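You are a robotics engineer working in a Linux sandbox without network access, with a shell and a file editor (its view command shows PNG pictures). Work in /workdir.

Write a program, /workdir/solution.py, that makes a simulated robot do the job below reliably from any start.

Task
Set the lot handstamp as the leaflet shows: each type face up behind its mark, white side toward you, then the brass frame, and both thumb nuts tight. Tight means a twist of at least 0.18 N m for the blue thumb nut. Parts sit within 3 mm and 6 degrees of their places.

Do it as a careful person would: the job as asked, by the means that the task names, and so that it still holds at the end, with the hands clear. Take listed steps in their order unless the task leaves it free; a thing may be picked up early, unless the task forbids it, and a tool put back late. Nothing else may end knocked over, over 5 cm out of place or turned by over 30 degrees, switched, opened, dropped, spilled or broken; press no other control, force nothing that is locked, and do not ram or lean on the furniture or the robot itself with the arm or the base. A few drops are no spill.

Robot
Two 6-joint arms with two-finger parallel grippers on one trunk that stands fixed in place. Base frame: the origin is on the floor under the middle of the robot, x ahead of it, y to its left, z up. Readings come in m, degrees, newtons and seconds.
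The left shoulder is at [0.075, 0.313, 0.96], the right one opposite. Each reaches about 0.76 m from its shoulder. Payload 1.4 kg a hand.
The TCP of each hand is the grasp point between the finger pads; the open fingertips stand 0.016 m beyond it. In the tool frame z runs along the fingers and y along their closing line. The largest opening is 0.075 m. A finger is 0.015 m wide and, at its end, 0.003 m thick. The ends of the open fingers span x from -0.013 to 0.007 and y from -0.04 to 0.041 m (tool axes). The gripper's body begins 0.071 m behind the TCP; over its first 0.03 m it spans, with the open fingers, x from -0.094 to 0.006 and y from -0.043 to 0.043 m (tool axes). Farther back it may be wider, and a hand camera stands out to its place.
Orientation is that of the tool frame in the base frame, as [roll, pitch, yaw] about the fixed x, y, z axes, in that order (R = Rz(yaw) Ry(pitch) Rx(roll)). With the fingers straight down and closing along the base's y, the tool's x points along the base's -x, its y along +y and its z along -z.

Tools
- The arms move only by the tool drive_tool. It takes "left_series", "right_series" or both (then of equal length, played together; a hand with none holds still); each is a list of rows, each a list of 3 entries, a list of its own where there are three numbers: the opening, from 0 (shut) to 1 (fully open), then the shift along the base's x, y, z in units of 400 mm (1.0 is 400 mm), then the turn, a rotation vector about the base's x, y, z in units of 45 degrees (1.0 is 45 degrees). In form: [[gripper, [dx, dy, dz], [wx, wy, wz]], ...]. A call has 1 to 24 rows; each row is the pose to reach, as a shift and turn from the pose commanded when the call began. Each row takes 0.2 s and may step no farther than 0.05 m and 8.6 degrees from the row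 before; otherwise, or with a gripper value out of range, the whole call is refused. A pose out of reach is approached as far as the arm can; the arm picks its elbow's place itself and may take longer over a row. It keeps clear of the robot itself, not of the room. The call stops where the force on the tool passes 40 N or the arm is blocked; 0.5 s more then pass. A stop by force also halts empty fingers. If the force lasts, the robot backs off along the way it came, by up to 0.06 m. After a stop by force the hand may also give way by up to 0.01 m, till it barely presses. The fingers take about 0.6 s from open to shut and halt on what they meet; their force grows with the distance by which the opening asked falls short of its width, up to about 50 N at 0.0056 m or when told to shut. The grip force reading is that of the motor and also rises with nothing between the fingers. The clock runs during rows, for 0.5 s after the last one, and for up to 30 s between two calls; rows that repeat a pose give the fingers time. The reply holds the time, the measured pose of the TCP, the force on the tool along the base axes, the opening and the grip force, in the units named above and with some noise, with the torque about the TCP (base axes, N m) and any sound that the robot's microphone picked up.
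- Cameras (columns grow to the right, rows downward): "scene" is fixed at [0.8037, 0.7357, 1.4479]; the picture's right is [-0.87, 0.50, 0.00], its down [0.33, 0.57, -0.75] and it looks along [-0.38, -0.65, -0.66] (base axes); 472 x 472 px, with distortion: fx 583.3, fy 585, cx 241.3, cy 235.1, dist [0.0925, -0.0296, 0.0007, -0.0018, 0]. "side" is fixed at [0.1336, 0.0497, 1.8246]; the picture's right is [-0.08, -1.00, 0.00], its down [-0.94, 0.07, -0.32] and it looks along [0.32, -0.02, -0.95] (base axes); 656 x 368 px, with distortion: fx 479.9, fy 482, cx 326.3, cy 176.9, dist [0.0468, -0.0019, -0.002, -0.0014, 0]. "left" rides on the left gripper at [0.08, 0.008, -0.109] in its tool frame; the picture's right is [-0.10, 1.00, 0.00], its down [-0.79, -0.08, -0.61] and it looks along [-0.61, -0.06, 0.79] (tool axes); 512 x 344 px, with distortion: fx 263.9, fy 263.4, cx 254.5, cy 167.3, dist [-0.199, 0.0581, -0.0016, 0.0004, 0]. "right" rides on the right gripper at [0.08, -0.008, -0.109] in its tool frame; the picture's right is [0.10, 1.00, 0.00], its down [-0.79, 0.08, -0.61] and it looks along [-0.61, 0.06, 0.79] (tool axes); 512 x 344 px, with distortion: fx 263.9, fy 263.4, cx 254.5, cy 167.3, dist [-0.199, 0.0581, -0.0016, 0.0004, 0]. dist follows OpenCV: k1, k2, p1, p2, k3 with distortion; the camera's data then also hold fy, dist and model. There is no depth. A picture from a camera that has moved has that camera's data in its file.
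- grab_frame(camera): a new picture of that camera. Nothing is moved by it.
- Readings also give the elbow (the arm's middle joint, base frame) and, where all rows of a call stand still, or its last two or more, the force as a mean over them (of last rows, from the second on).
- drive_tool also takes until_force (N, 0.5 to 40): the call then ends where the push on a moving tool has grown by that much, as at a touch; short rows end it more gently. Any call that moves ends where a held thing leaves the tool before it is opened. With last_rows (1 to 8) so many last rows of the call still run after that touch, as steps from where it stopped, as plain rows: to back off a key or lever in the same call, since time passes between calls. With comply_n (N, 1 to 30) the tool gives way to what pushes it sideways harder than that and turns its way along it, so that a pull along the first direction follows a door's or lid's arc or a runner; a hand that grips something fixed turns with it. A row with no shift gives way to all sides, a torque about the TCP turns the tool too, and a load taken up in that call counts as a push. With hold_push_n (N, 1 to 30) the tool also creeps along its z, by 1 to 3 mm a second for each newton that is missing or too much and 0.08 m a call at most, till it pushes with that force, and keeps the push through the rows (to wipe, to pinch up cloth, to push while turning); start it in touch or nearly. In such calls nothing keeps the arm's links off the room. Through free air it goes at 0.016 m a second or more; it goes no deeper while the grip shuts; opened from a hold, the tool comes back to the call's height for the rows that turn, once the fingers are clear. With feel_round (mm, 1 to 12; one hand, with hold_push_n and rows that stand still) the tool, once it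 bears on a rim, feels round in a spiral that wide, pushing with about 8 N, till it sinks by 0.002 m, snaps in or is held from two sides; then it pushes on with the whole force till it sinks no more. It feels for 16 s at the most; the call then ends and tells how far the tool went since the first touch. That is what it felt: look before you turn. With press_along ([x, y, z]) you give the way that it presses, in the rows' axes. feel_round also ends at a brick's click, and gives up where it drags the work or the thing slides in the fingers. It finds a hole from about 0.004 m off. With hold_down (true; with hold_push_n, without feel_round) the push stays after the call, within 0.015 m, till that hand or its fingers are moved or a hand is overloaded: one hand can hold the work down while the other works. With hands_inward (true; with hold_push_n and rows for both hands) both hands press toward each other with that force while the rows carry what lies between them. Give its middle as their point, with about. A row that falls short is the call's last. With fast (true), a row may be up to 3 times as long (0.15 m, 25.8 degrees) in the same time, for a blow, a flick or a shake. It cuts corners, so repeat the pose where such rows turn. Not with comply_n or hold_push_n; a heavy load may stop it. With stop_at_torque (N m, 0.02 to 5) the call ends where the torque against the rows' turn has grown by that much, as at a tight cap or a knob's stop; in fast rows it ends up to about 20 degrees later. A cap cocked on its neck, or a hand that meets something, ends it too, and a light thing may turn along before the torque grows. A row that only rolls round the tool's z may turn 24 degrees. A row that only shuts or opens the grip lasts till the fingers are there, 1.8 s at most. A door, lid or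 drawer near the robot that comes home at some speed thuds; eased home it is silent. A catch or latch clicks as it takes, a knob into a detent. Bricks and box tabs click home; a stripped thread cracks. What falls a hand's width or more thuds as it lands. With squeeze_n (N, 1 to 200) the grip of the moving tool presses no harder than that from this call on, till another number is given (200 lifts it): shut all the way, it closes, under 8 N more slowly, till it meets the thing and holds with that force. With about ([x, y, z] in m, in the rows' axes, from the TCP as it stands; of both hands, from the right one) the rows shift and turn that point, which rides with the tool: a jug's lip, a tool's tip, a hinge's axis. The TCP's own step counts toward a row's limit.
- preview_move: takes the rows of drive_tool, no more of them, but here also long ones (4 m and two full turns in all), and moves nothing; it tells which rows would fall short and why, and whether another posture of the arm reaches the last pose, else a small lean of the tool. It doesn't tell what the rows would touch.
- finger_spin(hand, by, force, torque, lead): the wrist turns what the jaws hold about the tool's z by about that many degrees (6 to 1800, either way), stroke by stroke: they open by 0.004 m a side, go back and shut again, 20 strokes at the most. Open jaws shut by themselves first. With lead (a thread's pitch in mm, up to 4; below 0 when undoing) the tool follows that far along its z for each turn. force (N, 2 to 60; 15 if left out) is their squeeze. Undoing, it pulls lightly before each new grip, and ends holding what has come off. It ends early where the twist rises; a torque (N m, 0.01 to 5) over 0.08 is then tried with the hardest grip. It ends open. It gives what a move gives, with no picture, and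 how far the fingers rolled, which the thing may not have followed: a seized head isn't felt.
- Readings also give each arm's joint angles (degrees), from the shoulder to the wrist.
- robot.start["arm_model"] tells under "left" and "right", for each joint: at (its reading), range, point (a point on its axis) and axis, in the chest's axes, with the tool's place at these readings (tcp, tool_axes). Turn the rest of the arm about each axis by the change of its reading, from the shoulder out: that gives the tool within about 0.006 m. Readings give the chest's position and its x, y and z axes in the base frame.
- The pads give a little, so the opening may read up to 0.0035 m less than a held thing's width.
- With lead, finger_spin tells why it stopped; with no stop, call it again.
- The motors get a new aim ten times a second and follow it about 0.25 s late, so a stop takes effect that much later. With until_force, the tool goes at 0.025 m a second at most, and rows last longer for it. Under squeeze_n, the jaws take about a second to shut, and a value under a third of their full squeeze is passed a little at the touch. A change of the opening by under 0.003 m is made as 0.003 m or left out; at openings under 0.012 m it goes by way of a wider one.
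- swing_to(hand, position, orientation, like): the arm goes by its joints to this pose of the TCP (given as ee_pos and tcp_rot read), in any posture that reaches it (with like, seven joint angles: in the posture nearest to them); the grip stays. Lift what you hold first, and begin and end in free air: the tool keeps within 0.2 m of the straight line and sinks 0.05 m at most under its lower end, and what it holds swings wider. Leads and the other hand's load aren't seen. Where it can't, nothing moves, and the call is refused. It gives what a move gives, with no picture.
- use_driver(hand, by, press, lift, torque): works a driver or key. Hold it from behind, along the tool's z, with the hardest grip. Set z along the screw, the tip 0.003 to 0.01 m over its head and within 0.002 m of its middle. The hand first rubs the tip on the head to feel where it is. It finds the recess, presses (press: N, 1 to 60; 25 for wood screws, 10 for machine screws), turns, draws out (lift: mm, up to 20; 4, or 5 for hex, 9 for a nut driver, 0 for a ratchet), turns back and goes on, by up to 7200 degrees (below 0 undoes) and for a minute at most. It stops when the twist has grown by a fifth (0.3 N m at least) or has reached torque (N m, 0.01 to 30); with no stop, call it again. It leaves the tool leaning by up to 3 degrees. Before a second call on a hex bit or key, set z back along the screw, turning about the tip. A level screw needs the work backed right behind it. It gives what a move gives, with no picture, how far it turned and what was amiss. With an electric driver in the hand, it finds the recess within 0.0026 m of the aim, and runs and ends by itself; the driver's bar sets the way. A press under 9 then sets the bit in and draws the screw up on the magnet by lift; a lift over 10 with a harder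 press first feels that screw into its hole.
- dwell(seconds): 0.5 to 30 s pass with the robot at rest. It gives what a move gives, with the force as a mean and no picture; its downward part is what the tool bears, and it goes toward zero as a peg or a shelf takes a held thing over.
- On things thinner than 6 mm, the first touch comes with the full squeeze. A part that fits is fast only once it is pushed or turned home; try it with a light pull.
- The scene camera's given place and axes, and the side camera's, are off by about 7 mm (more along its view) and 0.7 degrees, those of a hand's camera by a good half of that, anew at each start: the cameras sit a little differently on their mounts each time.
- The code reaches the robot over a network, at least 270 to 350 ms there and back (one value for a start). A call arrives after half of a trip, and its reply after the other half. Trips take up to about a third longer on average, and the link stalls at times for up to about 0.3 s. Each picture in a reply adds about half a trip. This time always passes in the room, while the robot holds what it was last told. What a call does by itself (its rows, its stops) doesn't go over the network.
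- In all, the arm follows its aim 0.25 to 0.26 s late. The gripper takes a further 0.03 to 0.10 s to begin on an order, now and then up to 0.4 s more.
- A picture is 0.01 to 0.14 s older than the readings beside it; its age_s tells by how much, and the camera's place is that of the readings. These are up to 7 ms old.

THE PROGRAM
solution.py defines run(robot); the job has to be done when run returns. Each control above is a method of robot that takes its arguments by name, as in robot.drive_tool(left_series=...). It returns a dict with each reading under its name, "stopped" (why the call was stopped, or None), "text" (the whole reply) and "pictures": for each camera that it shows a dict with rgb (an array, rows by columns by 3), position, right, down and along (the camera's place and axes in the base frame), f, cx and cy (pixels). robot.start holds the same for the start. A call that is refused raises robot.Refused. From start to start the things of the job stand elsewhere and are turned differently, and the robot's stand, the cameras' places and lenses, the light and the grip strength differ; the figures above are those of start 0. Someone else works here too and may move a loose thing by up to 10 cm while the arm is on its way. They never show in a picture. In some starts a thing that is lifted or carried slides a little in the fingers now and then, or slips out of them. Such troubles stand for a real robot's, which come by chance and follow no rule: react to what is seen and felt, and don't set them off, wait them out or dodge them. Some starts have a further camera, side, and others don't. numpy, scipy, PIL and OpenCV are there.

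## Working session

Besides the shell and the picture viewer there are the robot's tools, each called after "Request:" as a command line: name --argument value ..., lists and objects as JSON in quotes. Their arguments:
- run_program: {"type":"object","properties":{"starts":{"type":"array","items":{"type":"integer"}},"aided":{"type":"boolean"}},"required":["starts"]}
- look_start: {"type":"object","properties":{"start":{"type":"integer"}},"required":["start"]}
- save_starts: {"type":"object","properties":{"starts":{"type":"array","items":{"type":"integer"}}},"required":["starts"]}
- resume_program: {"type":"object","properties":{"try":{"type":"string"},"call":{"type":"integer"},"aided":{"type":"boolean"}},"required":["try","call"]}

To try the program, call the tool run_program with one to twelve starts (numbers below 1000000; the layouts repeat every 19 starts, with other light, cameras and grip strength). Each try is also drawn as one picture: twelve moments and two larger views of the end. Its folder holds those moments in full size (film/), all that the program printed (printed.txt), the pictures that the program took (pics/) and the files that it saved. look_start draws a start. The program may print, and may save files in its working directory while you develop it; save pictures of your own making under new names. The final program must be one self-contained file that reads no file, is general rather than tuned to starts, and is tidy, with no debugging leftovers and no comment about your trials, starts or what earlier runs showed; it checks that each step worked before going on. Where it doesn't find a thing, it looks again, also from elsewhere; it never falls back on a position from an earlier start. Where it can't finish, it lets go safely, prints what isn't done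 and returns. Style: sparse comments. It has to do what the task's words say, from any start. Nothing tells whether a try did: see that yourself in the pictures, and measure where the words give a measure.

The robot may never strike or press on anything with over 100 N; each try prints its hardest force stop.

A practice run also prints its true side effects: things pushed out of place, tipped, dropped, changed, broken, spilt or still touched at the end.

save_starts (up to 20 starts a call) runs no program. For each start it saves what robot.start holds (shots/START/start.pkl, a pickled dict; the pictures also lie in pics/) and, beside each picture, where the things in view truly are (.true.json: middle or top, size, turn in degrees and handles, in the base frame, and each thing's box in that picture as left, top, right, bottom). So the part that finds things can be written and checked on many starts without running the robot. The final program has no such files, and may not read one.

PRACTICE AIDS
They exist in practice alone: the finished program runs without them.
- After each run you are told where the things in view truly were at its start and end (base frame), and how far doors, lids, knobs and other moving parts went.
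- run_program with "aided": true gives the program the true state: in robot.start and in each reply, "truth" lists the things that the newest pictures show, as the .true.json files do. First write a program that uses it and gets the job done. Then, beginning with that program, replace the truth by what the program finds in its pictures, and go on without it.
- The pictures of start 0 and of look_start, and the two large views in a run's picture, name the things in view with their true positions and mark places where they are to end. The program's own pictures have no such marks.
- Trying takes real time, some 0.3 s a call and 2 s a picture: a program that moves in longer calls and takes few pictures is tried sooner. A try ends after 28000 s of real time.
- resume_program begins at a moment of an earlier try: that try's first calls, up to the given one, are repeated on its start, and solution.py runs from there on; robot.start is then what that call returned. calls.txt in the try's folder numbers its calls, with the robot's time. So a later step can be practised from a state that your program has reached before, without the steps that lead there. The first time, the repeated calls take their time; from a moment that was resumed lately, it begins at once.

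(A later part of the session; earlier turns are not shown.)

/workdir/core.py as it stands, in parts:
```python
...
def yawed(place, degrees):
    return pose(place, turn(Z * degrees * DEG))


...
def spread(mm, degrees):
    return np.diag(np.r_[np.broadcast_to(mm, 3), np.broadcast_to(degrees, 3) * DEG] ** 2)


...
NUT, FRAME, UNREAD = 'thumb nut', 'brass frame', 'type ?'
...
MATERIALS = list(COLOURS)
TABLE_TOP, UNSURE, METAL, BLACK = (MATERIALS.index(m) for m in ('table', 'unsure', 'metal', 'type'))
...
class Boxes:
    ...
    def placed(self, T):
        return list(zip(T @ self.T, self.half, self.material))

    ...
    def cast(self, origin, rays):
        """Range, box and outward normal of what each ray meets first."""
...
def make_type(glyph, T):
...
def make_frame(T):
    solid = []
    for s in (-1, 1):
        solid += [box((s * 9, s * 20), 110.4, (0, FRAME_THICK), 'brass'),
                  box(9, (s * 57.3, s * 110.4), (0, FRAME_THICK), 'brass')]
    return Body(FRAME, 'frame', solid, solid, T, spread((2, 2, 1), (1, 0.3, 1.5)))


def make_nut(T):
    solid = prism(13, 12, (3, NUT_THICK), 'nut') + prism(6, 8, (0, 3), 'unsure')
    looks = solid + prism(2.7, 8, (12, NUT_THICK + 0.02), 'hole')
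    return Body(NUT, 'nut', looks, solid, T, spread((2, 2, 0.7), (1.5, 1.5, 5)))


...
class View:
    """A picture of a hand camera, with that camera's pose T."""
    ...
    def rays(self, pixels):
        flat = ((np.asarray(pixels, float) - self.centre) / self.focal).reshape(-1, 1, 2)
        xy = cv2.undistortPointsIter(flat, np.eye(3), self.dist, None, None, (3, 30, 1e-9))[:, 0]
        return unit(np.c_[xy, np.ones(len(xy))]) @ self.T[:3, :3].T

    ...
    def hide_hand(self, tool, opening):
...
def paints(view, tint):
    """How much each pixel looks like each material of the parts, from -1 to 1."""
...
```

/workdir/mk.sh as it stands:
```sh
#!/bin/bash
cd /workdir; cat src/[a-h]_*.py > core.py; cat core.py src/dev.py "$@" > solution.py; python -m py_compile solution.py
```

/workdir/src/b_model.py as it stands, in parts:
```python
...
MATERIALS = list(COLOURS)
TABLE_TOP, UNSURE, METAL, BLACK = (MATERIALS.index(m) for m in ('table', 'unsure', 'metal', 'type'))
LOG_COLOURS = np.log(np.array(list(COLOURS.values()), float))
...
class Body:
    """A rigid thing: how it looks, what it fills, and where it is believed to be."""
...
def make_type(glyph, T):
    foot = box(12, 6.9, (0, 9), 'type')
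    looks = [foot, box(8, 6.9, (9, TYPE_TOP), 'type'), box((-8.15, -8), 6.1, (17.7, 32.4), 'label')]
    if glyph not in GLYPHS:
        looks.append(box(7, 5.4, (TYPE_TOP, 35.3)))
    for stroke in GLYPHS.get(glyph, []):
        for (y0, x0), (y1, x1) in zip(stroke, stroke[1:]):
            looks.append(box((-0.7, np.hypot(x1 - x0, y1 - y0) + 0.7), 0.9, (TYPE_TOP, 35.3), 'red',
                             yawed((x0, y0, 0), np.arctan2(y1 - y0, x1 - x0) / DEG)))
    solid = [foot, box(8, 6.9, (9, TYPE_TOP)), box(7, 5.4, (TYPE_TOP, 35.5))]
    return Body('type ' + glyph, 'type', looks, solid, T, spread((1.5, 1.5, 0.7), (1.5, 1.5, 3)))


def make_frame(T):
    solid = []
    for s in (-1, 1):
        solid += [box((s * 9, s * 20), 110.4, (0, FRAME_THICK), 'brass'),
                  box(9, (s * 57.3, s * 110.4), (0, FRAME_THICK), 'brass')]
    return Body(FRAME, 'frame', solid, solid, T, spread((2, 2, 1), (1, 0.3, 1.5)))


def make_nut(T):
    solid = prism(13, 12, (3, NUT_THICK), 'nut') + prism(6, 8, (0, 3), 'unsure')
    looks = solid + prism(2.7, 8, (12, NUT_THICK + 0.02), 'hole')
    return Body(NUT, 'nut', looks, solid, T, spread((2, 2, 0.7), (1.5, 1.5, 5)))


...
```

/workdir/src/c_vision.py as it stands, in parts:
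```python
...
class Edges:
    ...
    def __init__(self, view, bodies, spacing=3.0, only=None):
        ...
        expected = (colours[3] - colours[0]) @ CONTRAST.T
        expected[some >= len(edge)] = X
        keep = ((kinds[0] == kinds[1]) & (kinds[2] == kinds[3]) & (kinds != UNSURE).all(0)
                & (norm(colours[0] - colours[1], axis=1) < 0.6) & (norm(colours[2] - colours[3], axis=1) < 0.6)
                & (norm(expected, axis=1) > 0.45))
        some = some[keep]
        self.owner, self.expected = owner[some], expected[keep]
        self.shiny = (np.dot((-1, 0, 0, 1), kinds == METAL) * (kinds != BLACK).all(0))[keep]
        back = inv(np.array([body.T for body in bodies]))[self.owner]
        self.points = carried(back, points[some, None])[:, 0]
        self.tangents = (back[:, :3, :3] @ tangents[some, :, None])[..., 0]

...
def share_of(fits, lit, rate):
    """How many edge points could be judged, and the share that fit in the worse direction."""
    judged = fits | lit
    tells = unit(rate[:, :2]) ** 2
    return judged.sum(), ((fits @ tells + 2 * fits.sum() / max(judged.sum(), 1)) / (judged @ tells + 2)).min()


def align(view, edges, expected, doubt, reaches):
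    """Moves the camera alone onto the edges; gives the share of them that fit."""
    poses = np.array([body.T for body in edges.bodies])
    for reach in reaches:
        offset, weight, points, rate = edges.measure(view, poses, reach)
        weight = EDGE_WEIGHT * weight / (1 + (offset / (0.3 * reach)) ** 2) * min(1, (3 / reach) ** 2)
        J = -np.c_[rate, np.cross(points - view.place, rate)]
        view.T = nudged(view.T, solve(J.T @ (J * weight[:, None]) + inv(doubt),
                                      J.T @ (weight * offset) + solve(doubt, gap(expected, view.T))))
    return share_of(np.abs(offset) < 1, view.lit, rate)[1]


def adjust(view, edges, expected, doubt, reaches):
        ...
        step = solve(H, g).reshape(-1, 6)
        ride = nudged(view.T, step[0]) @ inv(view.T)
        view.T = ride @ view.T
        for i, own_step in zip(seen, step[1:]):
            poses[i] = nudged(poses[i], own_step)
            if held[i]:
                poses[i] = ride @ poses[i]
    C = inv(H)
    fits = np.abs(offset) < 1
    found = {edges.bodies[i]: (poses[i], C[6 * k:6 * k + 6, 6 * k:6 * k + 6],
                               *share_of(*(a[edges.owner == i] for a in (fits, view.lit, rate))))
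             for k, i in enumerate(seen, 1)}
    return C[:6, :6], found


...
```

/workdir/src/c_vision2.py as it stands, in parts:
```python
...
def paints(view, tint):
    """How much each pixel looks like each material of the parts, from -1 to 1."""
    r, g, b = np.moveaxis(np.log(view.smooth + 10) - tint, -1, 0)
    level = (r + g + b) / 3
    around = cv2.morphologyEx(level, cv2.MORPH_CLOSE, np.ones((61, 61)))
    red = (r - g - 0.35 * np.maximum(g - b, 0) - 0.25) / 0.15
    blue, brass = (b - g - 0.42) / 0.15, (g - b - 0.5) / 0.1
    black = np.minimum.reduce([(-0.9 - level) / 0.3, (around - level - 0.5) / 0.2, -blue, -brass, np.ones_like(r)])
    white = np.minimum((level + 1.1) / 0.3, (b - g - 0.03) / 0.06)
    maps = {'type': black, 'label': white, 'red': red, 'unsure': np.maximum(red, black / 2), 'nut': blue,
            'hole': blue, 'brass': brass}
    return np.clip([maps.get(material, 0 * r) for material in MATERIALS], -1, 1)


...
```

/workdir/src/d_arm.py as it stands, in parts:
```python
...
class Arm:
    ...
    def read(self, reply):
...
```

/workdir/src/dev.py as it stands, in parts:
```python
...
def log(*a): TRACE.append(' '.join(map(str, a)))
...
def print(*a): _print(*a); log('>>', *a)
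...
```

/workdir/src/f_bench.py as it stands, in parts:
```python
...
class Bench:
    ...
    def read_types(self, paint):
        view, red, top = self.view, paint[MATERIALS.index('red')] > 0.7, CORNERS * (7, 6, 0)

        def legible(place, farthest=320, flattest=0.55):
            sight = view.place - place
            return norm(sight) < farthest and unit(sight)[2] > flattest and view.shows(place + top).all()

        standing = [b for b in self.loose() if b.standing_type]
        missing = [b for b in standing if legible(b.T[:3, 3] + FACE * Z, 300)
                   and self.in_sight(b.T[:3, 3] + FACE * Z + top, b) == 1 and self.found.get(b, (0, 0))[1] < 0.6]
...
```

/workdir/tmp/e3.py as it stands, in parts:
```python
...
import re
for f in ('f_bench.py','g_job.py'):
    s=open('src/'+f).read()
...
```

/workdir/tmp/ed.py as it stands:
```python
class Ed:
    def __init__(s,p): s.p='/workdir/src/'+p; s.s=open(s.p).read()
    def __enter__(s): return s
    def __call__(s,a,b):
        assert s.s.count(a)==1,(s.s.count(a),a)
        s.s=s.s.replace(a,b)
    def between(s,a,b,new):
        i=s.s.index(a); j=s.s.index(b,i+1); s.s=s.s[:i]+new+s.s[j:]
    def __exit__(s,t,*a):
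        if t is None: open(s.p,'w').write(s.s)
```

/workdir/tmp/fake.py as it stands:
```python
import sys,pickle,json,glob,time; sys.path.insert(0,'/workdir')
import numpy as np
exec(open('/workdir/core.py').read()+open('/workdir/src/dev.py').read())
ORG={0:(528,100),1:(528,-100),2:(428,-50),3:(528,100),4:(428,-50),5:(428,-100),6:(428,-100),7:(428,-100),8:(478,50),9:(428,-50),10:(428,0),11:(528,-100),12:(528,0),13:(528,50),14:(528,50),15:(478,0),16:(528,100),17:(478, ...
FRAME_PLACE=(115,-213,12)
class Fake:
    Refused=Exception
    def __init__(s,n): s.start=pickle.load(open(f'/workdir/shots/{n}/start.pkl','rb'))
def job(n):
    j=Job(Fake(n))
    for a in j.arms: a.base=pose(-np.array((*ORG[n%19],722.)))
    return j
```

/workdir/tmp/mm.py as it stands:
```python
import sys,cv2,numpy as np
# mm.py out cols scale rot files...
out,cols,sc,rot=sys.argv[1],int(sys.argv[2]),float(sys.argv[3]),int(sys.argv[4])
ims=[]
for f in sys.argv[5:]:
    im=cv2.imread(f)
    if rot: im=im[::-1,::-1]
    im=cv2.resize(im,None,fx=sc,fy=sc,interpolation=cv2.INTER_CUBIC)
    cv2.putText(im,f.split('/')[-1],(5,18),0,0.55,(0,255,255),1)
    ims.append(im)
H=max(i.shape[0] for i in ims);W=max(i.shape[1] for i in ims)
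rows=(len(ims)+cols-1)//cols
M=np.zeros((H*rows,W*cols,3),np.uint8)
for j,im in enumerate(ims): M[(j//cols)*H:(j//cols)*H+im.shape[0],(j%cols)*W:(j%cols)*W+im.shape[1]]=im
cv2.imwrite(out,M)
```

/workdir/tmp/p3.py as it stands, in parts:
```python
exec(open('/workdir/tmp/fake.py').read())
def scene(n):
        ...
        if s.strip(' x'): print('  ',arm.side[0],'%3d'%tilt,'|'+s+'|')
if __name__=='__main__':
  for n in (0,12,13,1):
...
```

View /workdir/tmp/m.jpg

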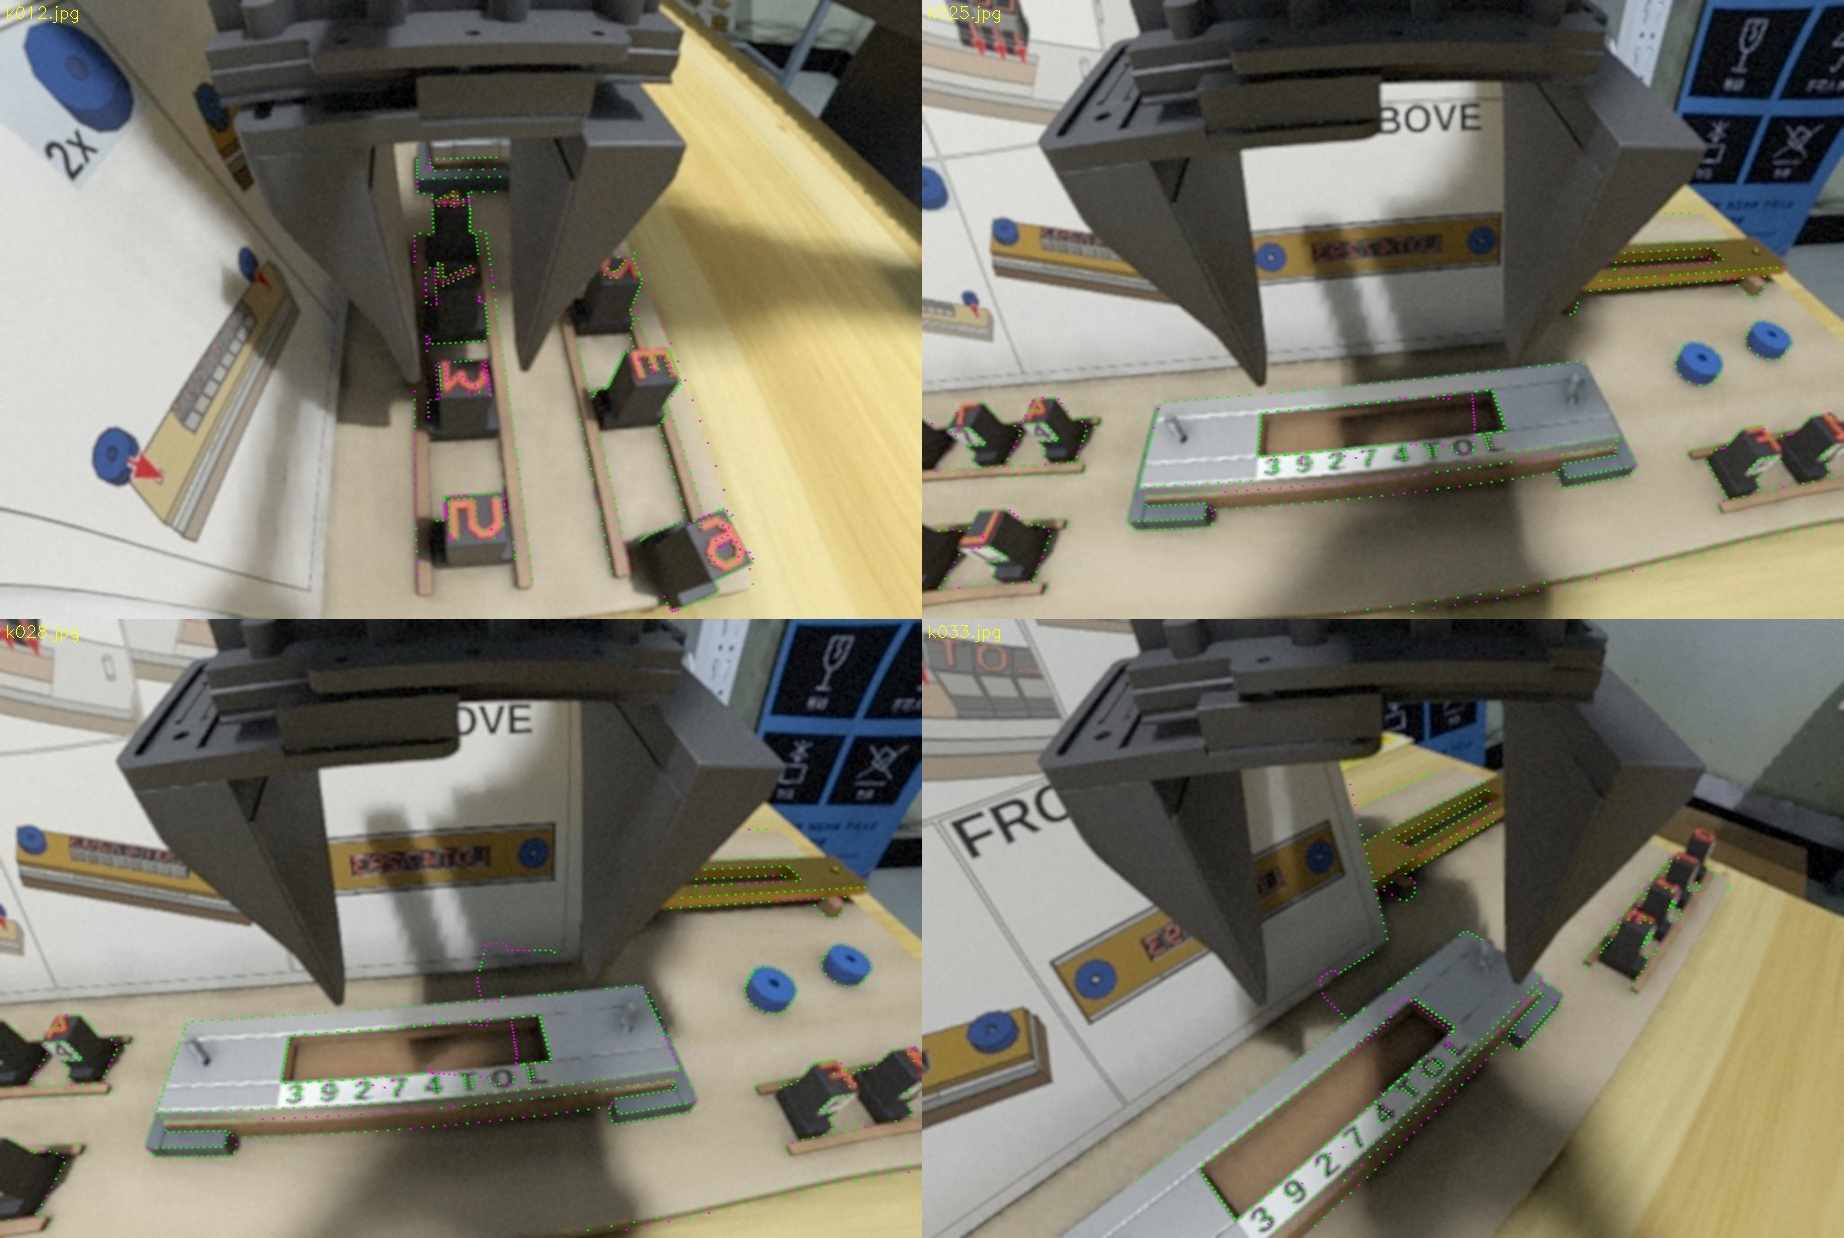

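```bash
cd /workdir && cat > tmp/hue.py <<'E'
exec(open('/workdir/tmp/fake.py').read())
def load(f):
    d=pickle.load(open(f,'rb')); v=View(d['pic'],d['T']); v.hide_hand(d['T']@inv(d['mount']),d['opening'])
    B=[]
    for (name,T,doubt,held,seated),T2 in zip(d['bodies'],d['after']):
        b={'board':make_board,'block':make_block,'leaflet':make_leaflet}.get(name)
        b=b() if b else make_nut(T2) if name==NUT else make_frame(T2) if name==FRAME else make_type(name[-1],T2)
        b.T=T2; b.doubt=doubt; b.seated=seated; b.holder=held or None; B.append(b)
    if d.get('marks') is not None: B[1].print_edges=d['marks']
    return d,v,B
if __name__=='__main__':
  for run in sorted(glob.glob('runs/03[57]_start*'))+sorted(glob.glob('runs/036_start*')):
    for side in ('left','right'):
        A=[];S=[]
        for f in sorted(glob.glob(run+'/k*.pkl'))[4::3]:
            d,v,B=load(f)
            if d['side']!=side or d['tint'] is None: continue
            B=[b for b in B if b.name!=UNREAD]
            p=paints(v,d['tint'])[BLACK]
            sc=Boxes([x for b in B for x in b.looks.placed(b.T)])
            rr,cc=np.nonzero(cv2.erode(((p>0.3)&(v.hidden==0)).astype(np.uint8),np.ones((5,5))))
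            rr,cc=rr[::7],cc[::7]
            if not len(rr): continue
            reach,first,n=sc.cast(v.place,v.rays(np.c_[cc,rr]))
            L=np.log(cv2.GaussianBlur(v.smooth,(0,0),1.5)[rr,cc]+10)-d['tint']; F=np.c_[L.mean(1),L[:,2]-L[:,0]]
            m=sc.material[first]
            A+=list(F[(m==BLACK)&np.isfinite(reach)]); S+=list(F[np.isin(m,[MATERIALS.index('board'),MATERIALS.index('wood'),MATERIALS.index('rail')])&np.isfinite(reach)])
        if A and S:
            with np.printoptions(precision=2): print(run[5:],side,len(A),len(S),'type lvl',np.percentile(np.array(A)[:,0],[10,50,90]),'b-r',np.percentile(np.array(A)[:,1],[10,50,90]),'shadow lvl',np.percentile(np.array(S)[:,0],[10,50,90]),'b-r',np.percentile(np.array(S)[:,1],[10,50,90]))
E
python tmp/hue.py
```

```text
035_start100 left 6428 1186 type lvl [-2.23 -1.92 -1.62] b-r [-0.01  0.17  0.31] shadow lvl [-1.99 -1.59 -1.17] b-r [-0.22 -0.04  0.08]
035_start100 right 7044 3183 type lvl [-2.14 -1.79 -1.28] b-r [-0.08  0.14  0.29] shadow lvl [-1.8  -1.43 -1.15] b-r [-0.32 -0.13  0.02]
035_start111 left 18329 28052 type lvl [-2.4  -2.02 -1.45] b-r [-0.08  0.22  0.38] shadow lvl [-2.04 -1.6  -1.24] b-r [-0.19 -0.02  0.02]
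035_start111 right 1326 2209 type lvl [-2.21 -1.83 -1.26] b-r [0.06 0.18 0.36] shadow lvl [-2.08 -1.63 -1.14] b-r [-0.1   0.02  0.09]
037_start103 left 12614 17400 type lvl [-2.29 -1.8  -1.44] b-r [-0.04  0.13  0.28] shadow lvl [-1.98 -1.56 -1.16] b-r [-0.26 -0.04  0.01]
037_start103 right 2536 3754 type lvl [-2.18 -1.86 -1.4 ] b-r [-0.01  0.13  0.31] shadow lvl [-2.02 -1.53 -1.13] b-r [-0.31 -0.03  0.05]
037_start106 left 3894 1114 type lvl [-2.28 -1.79 -1.45] b-r [0.   0.13 0.28] shadow lvl [-1.97 -1.5  -1.17] b-r [-0.26 -0.07  0.04]
037_start106 right 8117 5961 type lvl [-2.09 -1.67 -1.39] b-r [-0.06  0.18  0.32] shadow lvl [-1.75 -1.45 -1.27] b-r [-0.49 -0.37 -0.06]
037_start108 left 7391 4640 type lvl [-2.13 -1.77 -1.48] b-r [0.04 0.19 0.3 ] shadow lvl [-1.9  -1.55 -1.27] b-r [-0.33 -0.09  0.09]
037_start108 right 4570 1382 type lvl [-2.09 -1.88 -1.6 ] b-r [0.1  0.28 0.36] shadow lvl [-1.9  -1.48 -1.15] b-r [-0.34 -0.04  0.14]
037_start111 left 9486 14012 type lvl [-2.39 -1.99 -1.28] b-r [-0.06  0.19  0.37] shadow lvl [-2.01 -1.61 -1.19] b-r [-0.16 -0.01  0.03]
037_start111 right 2688 2517 type lvl [-2.18 -1.85 -1.36] b-r [0.06 0.16 0.34] shadow lvl [-2.03 -1.6  -1.17] b-r [-0.4  -0.06  0.11]
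036_start111 left 490 2727 type lvl [-1.96 -1.62 -1.32] b-r [0.06 0.13 0.32] shadow lvl [-2.33 -1.8  -1.36] b-r [-0.29 -0.05  0.06]
036_start111 right 393 1586 type lvl [-2.22 -1.97 -1.78] b-r [0.02 0.11 0.17] shadow lvl [-2.15 -1.69 -1.24] b-r [-0.35  0.03  0.14]
036_start112 left 27 1239 type lvl [-1.55 -1.48 -1.38] b-r [0.01 0.13 0.19] shadow lvl [-2.31 -1.59 -1.11] b-r [-0.27 -0.03  0.05]
036_start112 right 774 2129 type lvl [-2.1  -1.86 -1.64] b-r [-0.02  0.06  0.19] shadow lvl [-2.09 -1.62 -1.18] b-r [-0.4  -0.03  0.07]
```

```bash
cd /workdir && PYTHONPATH=tmp python - <<'E'
from ed import Ed
with Ed('c_vision2.py') as rep:
    rep("""    black = np.minimum.reduce([(-0.9 - level) / 0.3, (around - level - 0.5) / 0.2, -blue, -brass, np.ones_like(r)])
""","""    no_shadow = (cv2.GaussianBlur(b - r, (0, 0), 1.5) + 0.03) / 0.12
    black = np.minimum.reduce([(-0.9 - level) / 0.3, (around - level - 0.5) / 0.2, -blue, no_shadow, np.ones_like(r)])
""")
with Ed('b_model.py') as rep:
    rep("TABLE_TOP, UNSURE, METAL, BLACK = (MATERIALS.index(m) for m in ('table', 'unsure', 'metal', 'type'))","TABLE_TOP, UNSURE, METAL, BLACK, RED = map(MATERIALS.index, ('table', 'unsure', 'metal', 'type', 'red'))")
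    rep("    return Body('type ' + glyph, 'type', looks, solid, T, spread((1.5, 1.5, 0.7), (1.5, 1.5, 3)))",
        "    doubt = spread((1.5, 1.5, 0.1), (0.2, 0.2, 3)) if T[2, 2] > 0.9 else spread((1.5, 1.5, 0.7), 3)\n    return Body('type ' + glyph, 'type', looks, solid, T, doubt)")
    rep("    return Body(FRAME, 'frame', solid, solid, T, spread((2, 2, 1), (1, 0.3, 1.5)))",
        "    T = T @ yawed((0, 0, 0), 180 * (T[0, 0] < 0))\n    return Body(FRAME, 'frame', solid, solid, T, spread((2, 2, 0.3), (0.3, 0.1, 1.5)))")
    rep("spread((2, 2, 0.7), (1.5, 1.5, 5)))","spread((2, 2, 0.15), (0.3, 0.3, 5)))")
with Ed('c_vision.py') as rep:
    rep("        back = inv(np.array([body.T for body in bodies]))[self.owner]\n","        self.slack = (1 + (kinds == RED).any(0))[keep]\n        back = inv(np.array([body.T for body in bodies]))[self.owner]\n")
    rep("    return share_of(np.abs(offset) < 1, view.lit, rate)[1]","    return share_of(np.abs(offset) < edges.slack, view.lit, rate)[1]")
    rep("    fits = np.abs(offset) < 1\n","    fits = np.abs(offset) < edges.slack\n")
with Ed('c_vision2.py') as rep: pass
with Ed('f_bench.py') as rep:
    rep("paint[MATERIALS.index('red')]","paint[RED]")
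E
./mk.sh; grep -n "checkpoint\|>>" runs/037_start108/trace.txt; awk '/checkpoint c102 /,/checkpoint c194/' runs/037_start108/trace.txt | cut -c1-220 | head -70;  awk '/checkpoint c266 /,/checkpoint c320/' runs/037_start108/trace.txt | cut -c1-220 | head -50
```

```text
1:checkpoint c0 call 0
18:checkpoint c21 call 21
36:checkpoint c39 call 39
51:checkpoint c61 call 61
80:checkpoint c102 call 102
108:>> Trouble: the type T would not go into the slot
134:checkpoint c194 call 194
149:checkpoint c219 call 219
164:checkpoint c243 call 243
179:checkpoint c266 call 266
185:>> Trouble: missed the type 9
204:>> Trouble: no way to take the type 9
217:>> Trouble: no way to take the type 9
230:>> Trouble: no way to take the type 9
246:>> Trouble: no way to take the type 9
259:>> Trouble: no way to take the type 9
275:>> Trouble: no way to take the type 9
288:>> Trouble: no way to take the type 9
290:>> Stopped: no way to take the type 9
291:checkpoint c320 call 320
294:checkpoint c320 call 320
296:>> Not done: type 9, type 3, brass frame, 2 tight nuts
checkpoint c102 call 102
  pick right type T[-45.3 -260.9 0.2 | -0.3 -0.3 0.1] y90 t40 c4.3
    k040 r t245 0.84 [0.5 -2.7 0.5 | 0.7 -0.2 -0.2] block:59/80 T:93/82  
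    k041 r t247 0.89 [-0.2 0.1 0.0 | 0.1 0.0 0.1] block:87/39 1:80/30 T:91/57 nut:96/67  
     send 2 [-45.7 -262.8 31.2 | 30.9 -31.0 86.6] F[0.2, -0.3, 0.2] M[0.04, 0.05, 0.01] o15.6 f16
    k042 r t252 0.72 [-0.3 0.5 0.1 | 0.1 -0.0 0.1] block:69/17 1:92/18 T:90/30 nut:96/45 nut:100/69  
    k043 r t254 0.86 [-0.1 0.2 -0.8 | 0.0 0.0 0.0] block:80/80 1:91/20 T:80/42 held [-47.1 -260.9 43.2 | -0.1 0.2 0.5]  TRUE[ 0.1 -0.2  0.1] y-0 t0/0
    k044 r t262 0.80 [-2.0 3.1 1.0 | -0.2 0.1 -0.1] block:84/386 L:78/63 O:52/66 T:91/55 held [-4.9 -15.0 60.8 | -0.8 4.5 -0.3]  TRUE[ 0.5 -1.3  0.5] y0 t4/5
    k045 r t266 0.87 [-0.8 -0.7 -0.8 | -0.2 0.2 0.0] block:90/287 L:79/58 O:81/50 T:81/40 held [-2.4 -19.4 36.3 | 0.2 4.2 -0.0]  TRUE[ 0.1 -0.6  0. ] y0 t4/4
     work [0.4 -19.0 18.7 | 0.9 4.2 0.2] F[-1.9, -1.0, 0.4] M[0.02, 0.0, -0.02] o15.6 f16
     work [1.6 -19.6 19.3 | 1.7 -0.7 0.4] F[2.1, 2.3, 2.3] M[-0.03, 0.07, -0.05] o15.6 f16
    k046 r t287 0.83 [-1.0 0.1 0.2 | 0.0 0.3 0.1] block:84/224 L:96/31 O:100/4 T:87/24 held [0.4 -19.4 19.7 | 1.5 -0.1 0.5]  TRUE[-0.3 -0.2 -0.5] y-0 t2/2
    k047 r t291 0.83 [1.2 -0.8 0.2 | -0.0 -0.1 -0.1] block:83/281 L:66/57 O:68/48 T:54/44 held [-1.5 -19.7 34.3 | -0.1 4.2 -0.1]  TRUE[ 0.2 -0.3  0. ] y0 t4/4
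     work [-0.4 -18.6 20.5 | 1.0 4.6 0.1] F[1.6, 1.6, 1.1] M[-0.06, 0.07, 0.05] o15.6 f16
     work [1.5 -19.5 18.7 | 1.5 -0.2 0.4] F[0.9, 1.8, 1.8] M[-0.05, 0.02, -0.05] o15.6 f16
    k048 r t313 0.81 [-1.0 0.5 0.2 | 0.0 0.1 0.1] block:82/221 L:100/31 O:100/2 T:89/24 held [0.4 -19.0 19.0 | 1.3 -0.0 0.5]  TRUE[ 0.6 -0.6 -0.7] y-0 t1/1
    k049 r t317 0.83 [0.8 -0.6 -0.0 | -0.1 -0.1 -0.1] block:85/255 L:69/58 O:76/52 T:65/36 held [-1.1 -19.2 32.6 | 0.0 4.1 -0.2]  TRUE[-0.1 -0.8 -0.3] y0 t4/4
     work [-0.0 -18.4 19.7 | 1.3 4.4 0.2] F[2.5, 0.8, 1.9] M[-0.02, 0.04, -0.01] o15.6 f16
     work [1.4 -19.3 18.3 | 1.7 -0.6 0.5] F[-0.2, 1.1, 1.2] M[-0.03, 0.0, -0.04] o15.6 f16
    k050 r t340 0.85 [-0.8 0.7 0.2 | 0.1 0.2 0.0] block:82/220 L:96/31 O:100/6 T:78/24 held [0.4 -18.6 18.7 | 1.3 -0.1 0.6]  TRUE[ 0.6 -1.  -0.4] y0 t2/1
    k051 r t343 0.84 [0.4 0.2 -0.0 | -0.0 -0.1 -0.0] block:82/256 L:73/66 O:71/52 T:73/35 held [-1.0 -19.1 32.9 | 0.3 3.7 -0.2]  TRUE[ 0.8 -0.8 -0.6] y0 t3/4
     work [-0.4 -18.2 19.2 | 1.1 4.6 0.2] F[1.5, 1.8, 2.2] M[-0.02, 0.07, 0.01] o15.6 f16
     work [1.4 -19.1 18.6 | 1.7 -0.5 0.4] F[2.5, 2.3, 2.0] M[-0.03, 0.12, -0.01] o15.6 f16
    k052 r t366 0.86 [-0.8 0.6 -0.3 | 0.1 0.3 0.0] block:83/221 L:92/31 O:100/6 T:78/24 held [0.4 -18.4 18.4 | 1.3 -0.1 0.5]  TRUE[ 0.6 -1.2 -0.2] y-1 t2/1
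    k053 r t368 0.82 [0.3 -0.1 -0.2 | -0.1 -0.2 0.1] block:85/280 L:70/64 O:64/49 T:60/40 held [-1.6 -19.8 31.9 | -0.2 3.8 -0.1]  TRUE[ 0.4 -1.3 -0.6] y0 t3/4
     work [-1.0 -16.5 19.2 | 1.4 4.6 0.4] F[2.5, 2.4, 0.5] M[-0.01, 0.09, 0.01] o15.6 f16
     work [1.3 -18.1 17.5 | 1.8 -0.0 0.5] F[1.2, 1.5, 0.5] M[-0.03, 0.08, -0.01] o15.6 f16
    k054 r t393 0.86 [-0.8 0.2 0.3 | 0.2 0.2 -0.0] block:87/217 L:96/32 O:100/6 T:86/24 held [0.4 -17.7 18.0 | 1.9 0.4 0.6]  TRUE[ 0.4 -0.7 -0.7] y-1 t2/2
>> Trouble: the type T would not go into the slot
  clear_hand
     send 3 [0.7 -21.0 49.1 | 32.9 -32.0 86.0] F[1.6, 1.8, 1.3] M[0.0, 0.07, -0.03] o15.6 f16
    k055 r t397 0.87 [0.3 0.3 -0.6 | -0.1 -0.1 0.0] block:89/295 L:88/41 O:70/69 T:93/58 held [0.9 -18.7 52.6 | 1.4 0.4 0.7]  TRUE[ 0.9 -0.9 -0.3] y0 t2/1
  put right [-56.0 0.0 0.0 | 0.0 0.0 0.0]
    k056 r t400 0.84 [1.5 -2.0 0.0 | -0.1 -0.3 -0.4] block:86/456 L:84/108 O:84/84 T:72/59 held [-54.3 -3.8 32.0 | -0.0 -0.1 -0.3]  TRUE[ 0.3 -1.2  0.2] y0 t0/0
    k057 r t407 0.80 [-0.1 0.3 0.2 | 0.0 -0.1 0.0] block:85/469 O:83/79 T:67/124  
  check_line
  view_from [ -0.1 -42.5  46.8] 50
    k058 r t413 0.84 [-1.7 2.5 0.7 | -0.3 -0.1 0.2] block:85/383  
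  offset type L[-0.0 -49.6 16.0 | 0.0 0.1 0.0] -> 0.2
  offset type O[-0.0 -35.6 16.1 | 0.0 0.1 0.0] -> -0.1
  pick right type T[-55.9 -1.7 -0.1 | -0.1 -0.3 -0.1] y90 t40 c4.3
    k059 r t419 0.85 [-0.0 -0.1 0.1 | 0.2 -0.0 0.1] block:87/493 O:79/84 T:70/116  
    k060 r t423 0.85 [1.6 -1.8 0.4 | 0.1 -0.1 -0.2] block:86/444 L:83/112 O:92/64 T:80/105  
     send 2 [-56.7 -1.3 34.7 | 31.3 -31.3 86.0] F[0.4, 0.2, -0.4] M[0.0, -0.02, 0.02] o15.6 f16
    k061 r t429 0.84 [0.7 -1.2 -0.1 | 0.1 0.1 -0.1] block:86/445 L:79/106 O:76/66 T:95/67  
    k062 r t431 0.83 [-0.0 -0.1 0.2 | -0.1 -0.1 0.0] block:81/441 O:84/92 T:78/68 held [-57.2 -2.4 42.0 | 0.4 0.2 -0.1]  TRUE[ 1.2 -0.4 -0.8] y0 t0/0
    k063 r t435 0.88 [-1.0 0.8 -0.4 | 0.0 0.3 0.0] block:87/368 L:82/60 O:62/74 T:91/60 held [-4.1 -15.5 58.1 | -0.1 4.3 0.2]  TRUE[ 0.8 -0.5  0.2] y-0 t4/4
    k064 r t437 0.86 [-0.4 -0.3 0.2 | -0.0 0.1 0.0] block:87/310 L:73/58 O:71/52 T:91/45 held [-1.8 -20.0 32.1 | -0.7 4.6 -0.1]  TRUE[ 0.4 -1.2  0.2] y0 t4/5
     work [-0.4 -20.4 17.5 | 0.6 4.7 0.1] F[-1.9, -0.1, 0.2] M[0.0, 0.04, -0.02] o15.6 f16
     work [0.7 -21.9 17.9 | 1.0 0.0 0.3] F[0.5, 1.7, 0.4] M[0.0, 0.06, -0.03] o15.4 f16
    k065 r t461 0.86 [-0.2 0.4 -0.1 | 0.2 0.3 0.0] block:86/235 L:95/30 O:72/4 T:88/27 held [0.4 -21.5 18.0 | 1.3 0.5 0.5]  TRUE[ 0.4 -0.2 -0.7] y-0 t1/1
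    k066 r t465 0.85 [-0.0 -0.2 -1.0 | -0.1 -0.1 0.0] block:88/381 L:80/41 O:64/50 T:62/63  
  offset type T[0.0 -20.3 16.0 | 0.0 0.1 -0.0] -> 1.0
done add_type clock 465 cpu 8
checkpoint c194 call 194
checkpoint c266 call 266
  pick left type 9[-44.7 305.7 -0.3 | -0.3 0.1 -0.8] y90 t10 c1.2
    k091 l t626 0.76 [1.9 -1.6 0.2 | -0.2 -0.2 -0.2] 9:64/58  
    k092 l t631 0.81 [-0.6 -0.1 -0.1 | -0.1 0.2 0.2] 9:60/64 E:90/84 5:75/93  
   STOP stopped in row 1 (left hand): the held thing left the tool; the commanded pose is now the measured one
     send 2 [-29.2 311.8 49.5 | -12.0 5.5 89.2] F[0.1, 0.2, 0.1] M[0.0, 0.01, 0.01] o0.0 f41
>> Trouble: missed the type 9
  clear_hand
  check_line
  view_from [ -0.  -14.5  46.8] 50
    k093 l t650 0.78 [-0.7 -1.5 -0.4 | 0.4 -0.5 -0.3] block:83/334  
  offset type L[-0.1 -49.1 16.0 | 0.0 0.1 -0.0] -> 0.6
  offset type O[-0.1 -35.5 16.0 | 0.0 0.1 -0.0] -> -0.0
  offset type T[-0.1 -21.6 16.0 | 0.0 0.1 -0.0] -> -0.3
  offset type 4[-0.1 -7.9 16.1 | 0.0 0.1 -0.0] -> -0.8
  offset type 7[-0.1 6.2 16.1 | 0.0 0.1 -0.0] -> -0.9
  offset type 2[-0.1 20.0 16.1 | 0.0 0.1 -0.0] -> -1.3
  view_from [-45.  305.3  15. ] 90
    k094 l t657 0.79 [-0.2 -0.5 0.6 | -0.4 0.0 0.3] block:80/42  
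    k095 l t657 0.81 [-0.0 0.1 0.0 | -0.0 0.0 0.0] block:79/42  
   stock +type ?[1.9 281.8 7.0 | -89.1 2.3 -1.9]
  view_from [  2.7 300.5   7.3] 55
    k096 l t663 0.78 [0.0 0.4 1.2 | -0.1 0.1 0.2] E:58/180 5:54/73 3:71/65 ?:37/40  
    k097 l t663 0.75 [-0.1 -0.1 0.0 | -0.0 0.1 -0.0] E:64/184 5:47/74 3:70/65 ?:9/18 ?:72/67  
   stock +type ?[-39.6 305.2 13.5 | 1.1 101.0 0.4]!
>> Trouble: no way to take the type 9
  clear_hand
  check_line
  view_from [ -0.  -14.7  46.8] 50
    k098 l t671 0.85 [1.8 1.9 -1.3 | 0.2 -0.4 -0.1] block:83/344  
  offset type L[-0.1 -49.2 16.0 | 0.0 0.1 -0.0] -> 0.5
  offset type O[-0.1 -35.6 16.0 | 0.0 0.1 -0.0] -> -0.1
  offset type T[-0.1 -21.7 16.1 | 0.0 0.1 -0.0] -> -0.4
  offset type 4[-0.1 -7.9 16.1 | 0.0 0.1 -0.0] -> -0.8
  offset type 7[-0.1 5.9 16.1 | 0.0 0.1 -0.0] -> -1.2
  offset type 2[-0.1 19.9 16.1 | 0.0 0.1 -0.0] -> -1.4
  view_from [  2.7 300.5   7.3] 55
    k099 l t678 0.76 [-0.1 -4.0 1.2 | -0.0 0.1 -0.3] E:65/146 5:70/80 3:71/103 ?:0/6 ?:68/65  
>> Trouble: no way to take the type 9
  clear_hand
  check_line
  view_from [ -0.  -14.8  46.8] 50
    k100 l t685 0.83 [2.4 2.9 -1.4 | 0.1 -0.3 0.2] block:82/350  
  offset type L[-0.0 -49.2 16.0 | 0.0 0.1 0.0] -> 0.5
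  offset type O[-0.0 -35.6 16.0 | 0.0 0.1 0.0] -> -0.1
  offset type T[-0.0 -21.8 16.0 | 0.0 0.1 0.0] -> -0.5
  offset type 4[-0.0 -8.0 16.1 | 0.0 0.1 0.0] -> -0.9
  offset type 7[-0.0 5.7 16.1 | 0.0 0.1 0.0] -> -1.4
  offset type 2[-0.0 19.9 16.1 | 0.0 0.1 0.0] -> -1.4
  view_from [  2.7 300.5   7.3] 55
```

```bash
cd /workdir && cat tmp/q2.py; python tmp/q2.py 037_start108 266 280 2>&1 | cut -c1-250; cat > tmp/p4.py <<'E'
exec(open('/workdir/tmp/hue.py').read().split("if __name__")[0])
L=pickle.load(open('runs/037_start108/log.pkl','rb'))
for i in range(266,280):
    k,kw,o=L[i]
    if k=='drive_tool':
        s=kw['left_series']; print(i,len(s),'last',np.array(s[-1][1])*400,np.array(s[-1][2])*45,'op %.0f'%(s[-1][0]*75), '->',np.array(o['left_ee_pos'])*1000-(528,50,722),o['left_tcp_rot'],o['left_joint angles'],o['left_contact_force'],o['left_wrist_torque'])
    else: print(i,k)
E
python tmp/p4.py; python tmp/mm.py tmp/m.jpg 2 0.9 0 runs/037_start108/k091.jpg runs/037_start108/k092.jpg runs/037_start108/k095.jpg runs/037_start108/k097.jpg
```

```text
import pickle,sys,numpy as np
sys.path.insert(0,'/workdir'); sys.path.insert(0,'/workdir/tmp')
from core import *
np.set_printoptions(precision=1,suppress=True,linewidth=220)
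run=sys.argv[1]; n=int(run.split('start')[1])
L=pickle.load(open(run+'/log.pkl','rb'))
class R: start=pickle.load(open('shots/%d/start.pkl'%n,'rb'))
arms={s:Arm(R,s) for s in ('left','right')}
cmd={s:a.forward(a.reading)[0] for s,a in arms.items()}
a,b=int(sys.argv[2]),int(sys.argv[3])
for i,(k,kw,o) in enumerate(L):
    if k!='drive_tool': continue
    s=[x for x in kw if x.endswith('series')][0]; side=s.split('_')[0]; arm=arms[side]
    r=kw[s][-1]
    cmd[side]=nudged(cmd[side],np.r_[np.array(r[1])*400,np.array(r[2])*45*DEG])
    arm.read(o)
    if o['stopped']: cmd[side]=arm.forward(arm.reading)[0]
    q,miss=arm.inverse(cmd[side],arm.reading)
    g=gap(cmd[side],arm.forward(arm.reading)[0])
    if a<=i<b: print(i,side[0],len(kw[s]),'cmd-read',g[:3],g[3:]/DEG,'q',(q-arm.reading)/DEG,'%.1f'%miss,'rd-j',arm.reading/DEG-np.array(o[side+'_joint angles'])[JOINTS],'elb %.0f'%(arm.reading[2]/DEG),'OUT'*('out of reach' in o['text']))
Traceback (most recent call last):
  File "/workdir/tmp/q2.py", line 6, in <module>
    L=pickle.load(open(run+'/log.pkl','rb'))
                  ~~~~^^^^^^^^^^^^^^^^^^^^^
FileNotFoundError: [Errno 2] No such file or directory: '037_start108/log.pkl'
266 21 last [-46.5 287.8 -21.8] [-1.8  1.9 -0.6] op 30 -> [-41.4 311.1  79.3] [177.5, -11.1, -87.4] [-17.6, 51.1, 0.0, 75.0, 59.2, 80.0, 74.3] [-1.3, -0.1, -1.2] [0.02, -0.02, -0.03]
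267 grab_frame
268 3 last [ -6.1   1.3 -28.7] [0.9 0.2 0.3] op 30 -> [-43.7 309.8  55.5] [177.8, -10.9, -87.2] [-17.5, 52.5, 0.0, 78.3, 54.1, 80.0, 74.6] [-0.5, 0.9, 0.2] [-0.01, 0.03, -0.01]
269 2 last [ 8.3  2.8 14.5] [ 0.7 -1.8 -0. ] op 30 -> [-41.7 310.4  57.8] [177.9, -10.8, -87.0] [-17.5, 52.4, 0.0, 77.8, 54.5, 80.1, 75.0] [1.0, 0.9, -0.1] [-0.02, -0.01, -0.01]
270 grab_frame
271 3 last [ -8.4  -2.  -35.1] [-1.2  1.2 -0.3] op 30 -> [-31.2 314.8  46.9] [-179.1, -10.1, -87.6] [-17.7, 53.4, 0.0, 78.3, 50.0, 80.0, 74.7] [-0.4, -0.3, 1.2] [0.03, -0.04, 0.02]
272 2 last [-3.4 -2.5  0.6] [-0.4  1.   0.1] op 30 -> [-30.  313.6  46.5] [-178.8, -10.2, -87.8] [-17.5, 53.5, 0.0, 78.4, 49.7, 79.8, 74.7] [-0.6, -0.7, 1.7] [0.01, -0.03, 0.02]
273 2 last [-0.1  1.6 -0.2] [0.1 0.1 0.4] op 30 -> [-29.8 313.8  46.4] [-178.8, -10.2, -87.7] [-17.5, 53.5, 0.0, 78.4, 49.7, 79.9, 74.7] [0.6, -0.5, 1.3] [0.0, -0.07, 0.01]
274 2 last [0. 0. 0.] [0. 0. 0.] op 0 -> [-26.5 310.9  49.8] [-177.9, -12.0, -87.3] [-17.8, 53.4, 0.0, 78.3, 49.3, 77.8, 75.1] [0.6, -0.4, -1.2] [0.02, -0.06, 0.01]
275 swing_to
276 2 last [0. 0. 0.] [-0.  0.  0.] op 30 -> [-26.  311.1  49.7] [-177.8, -12.0, -87.3] [-17.8, 53.4, 0.0, 78.3, 49.2, 77.9, 75.0] [0.2, 0.2, 0.0] [-0.03, -0.03, 0.02]
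277 4 last [ 3.9  1.  48. ] [ 0.3 -0.9  0. ] op 30 -> [-26.4 310.6  88.2] [-178.3, -12.1, -87.3] [-17.7, 49.9, 0.0, 75.4, 56.2, 77.9, 75.1] [-0.9, 0.5, -1.1] [0.0, 0.01, 0.0]
278 23 last [  -3.  -325.     3.7] [ 30.1 -23.7 -86.6] op 75 -> [-26.8 -14.6 104.9] [-179.2, 23.3, -177.2] [32.4, 50.1, 0.0, 68.0, 42.0, 102.5, 32.8] [-2.3, 1.4, 0.4] [0.03, -0.01, 0.0]
279 grab_frame
```

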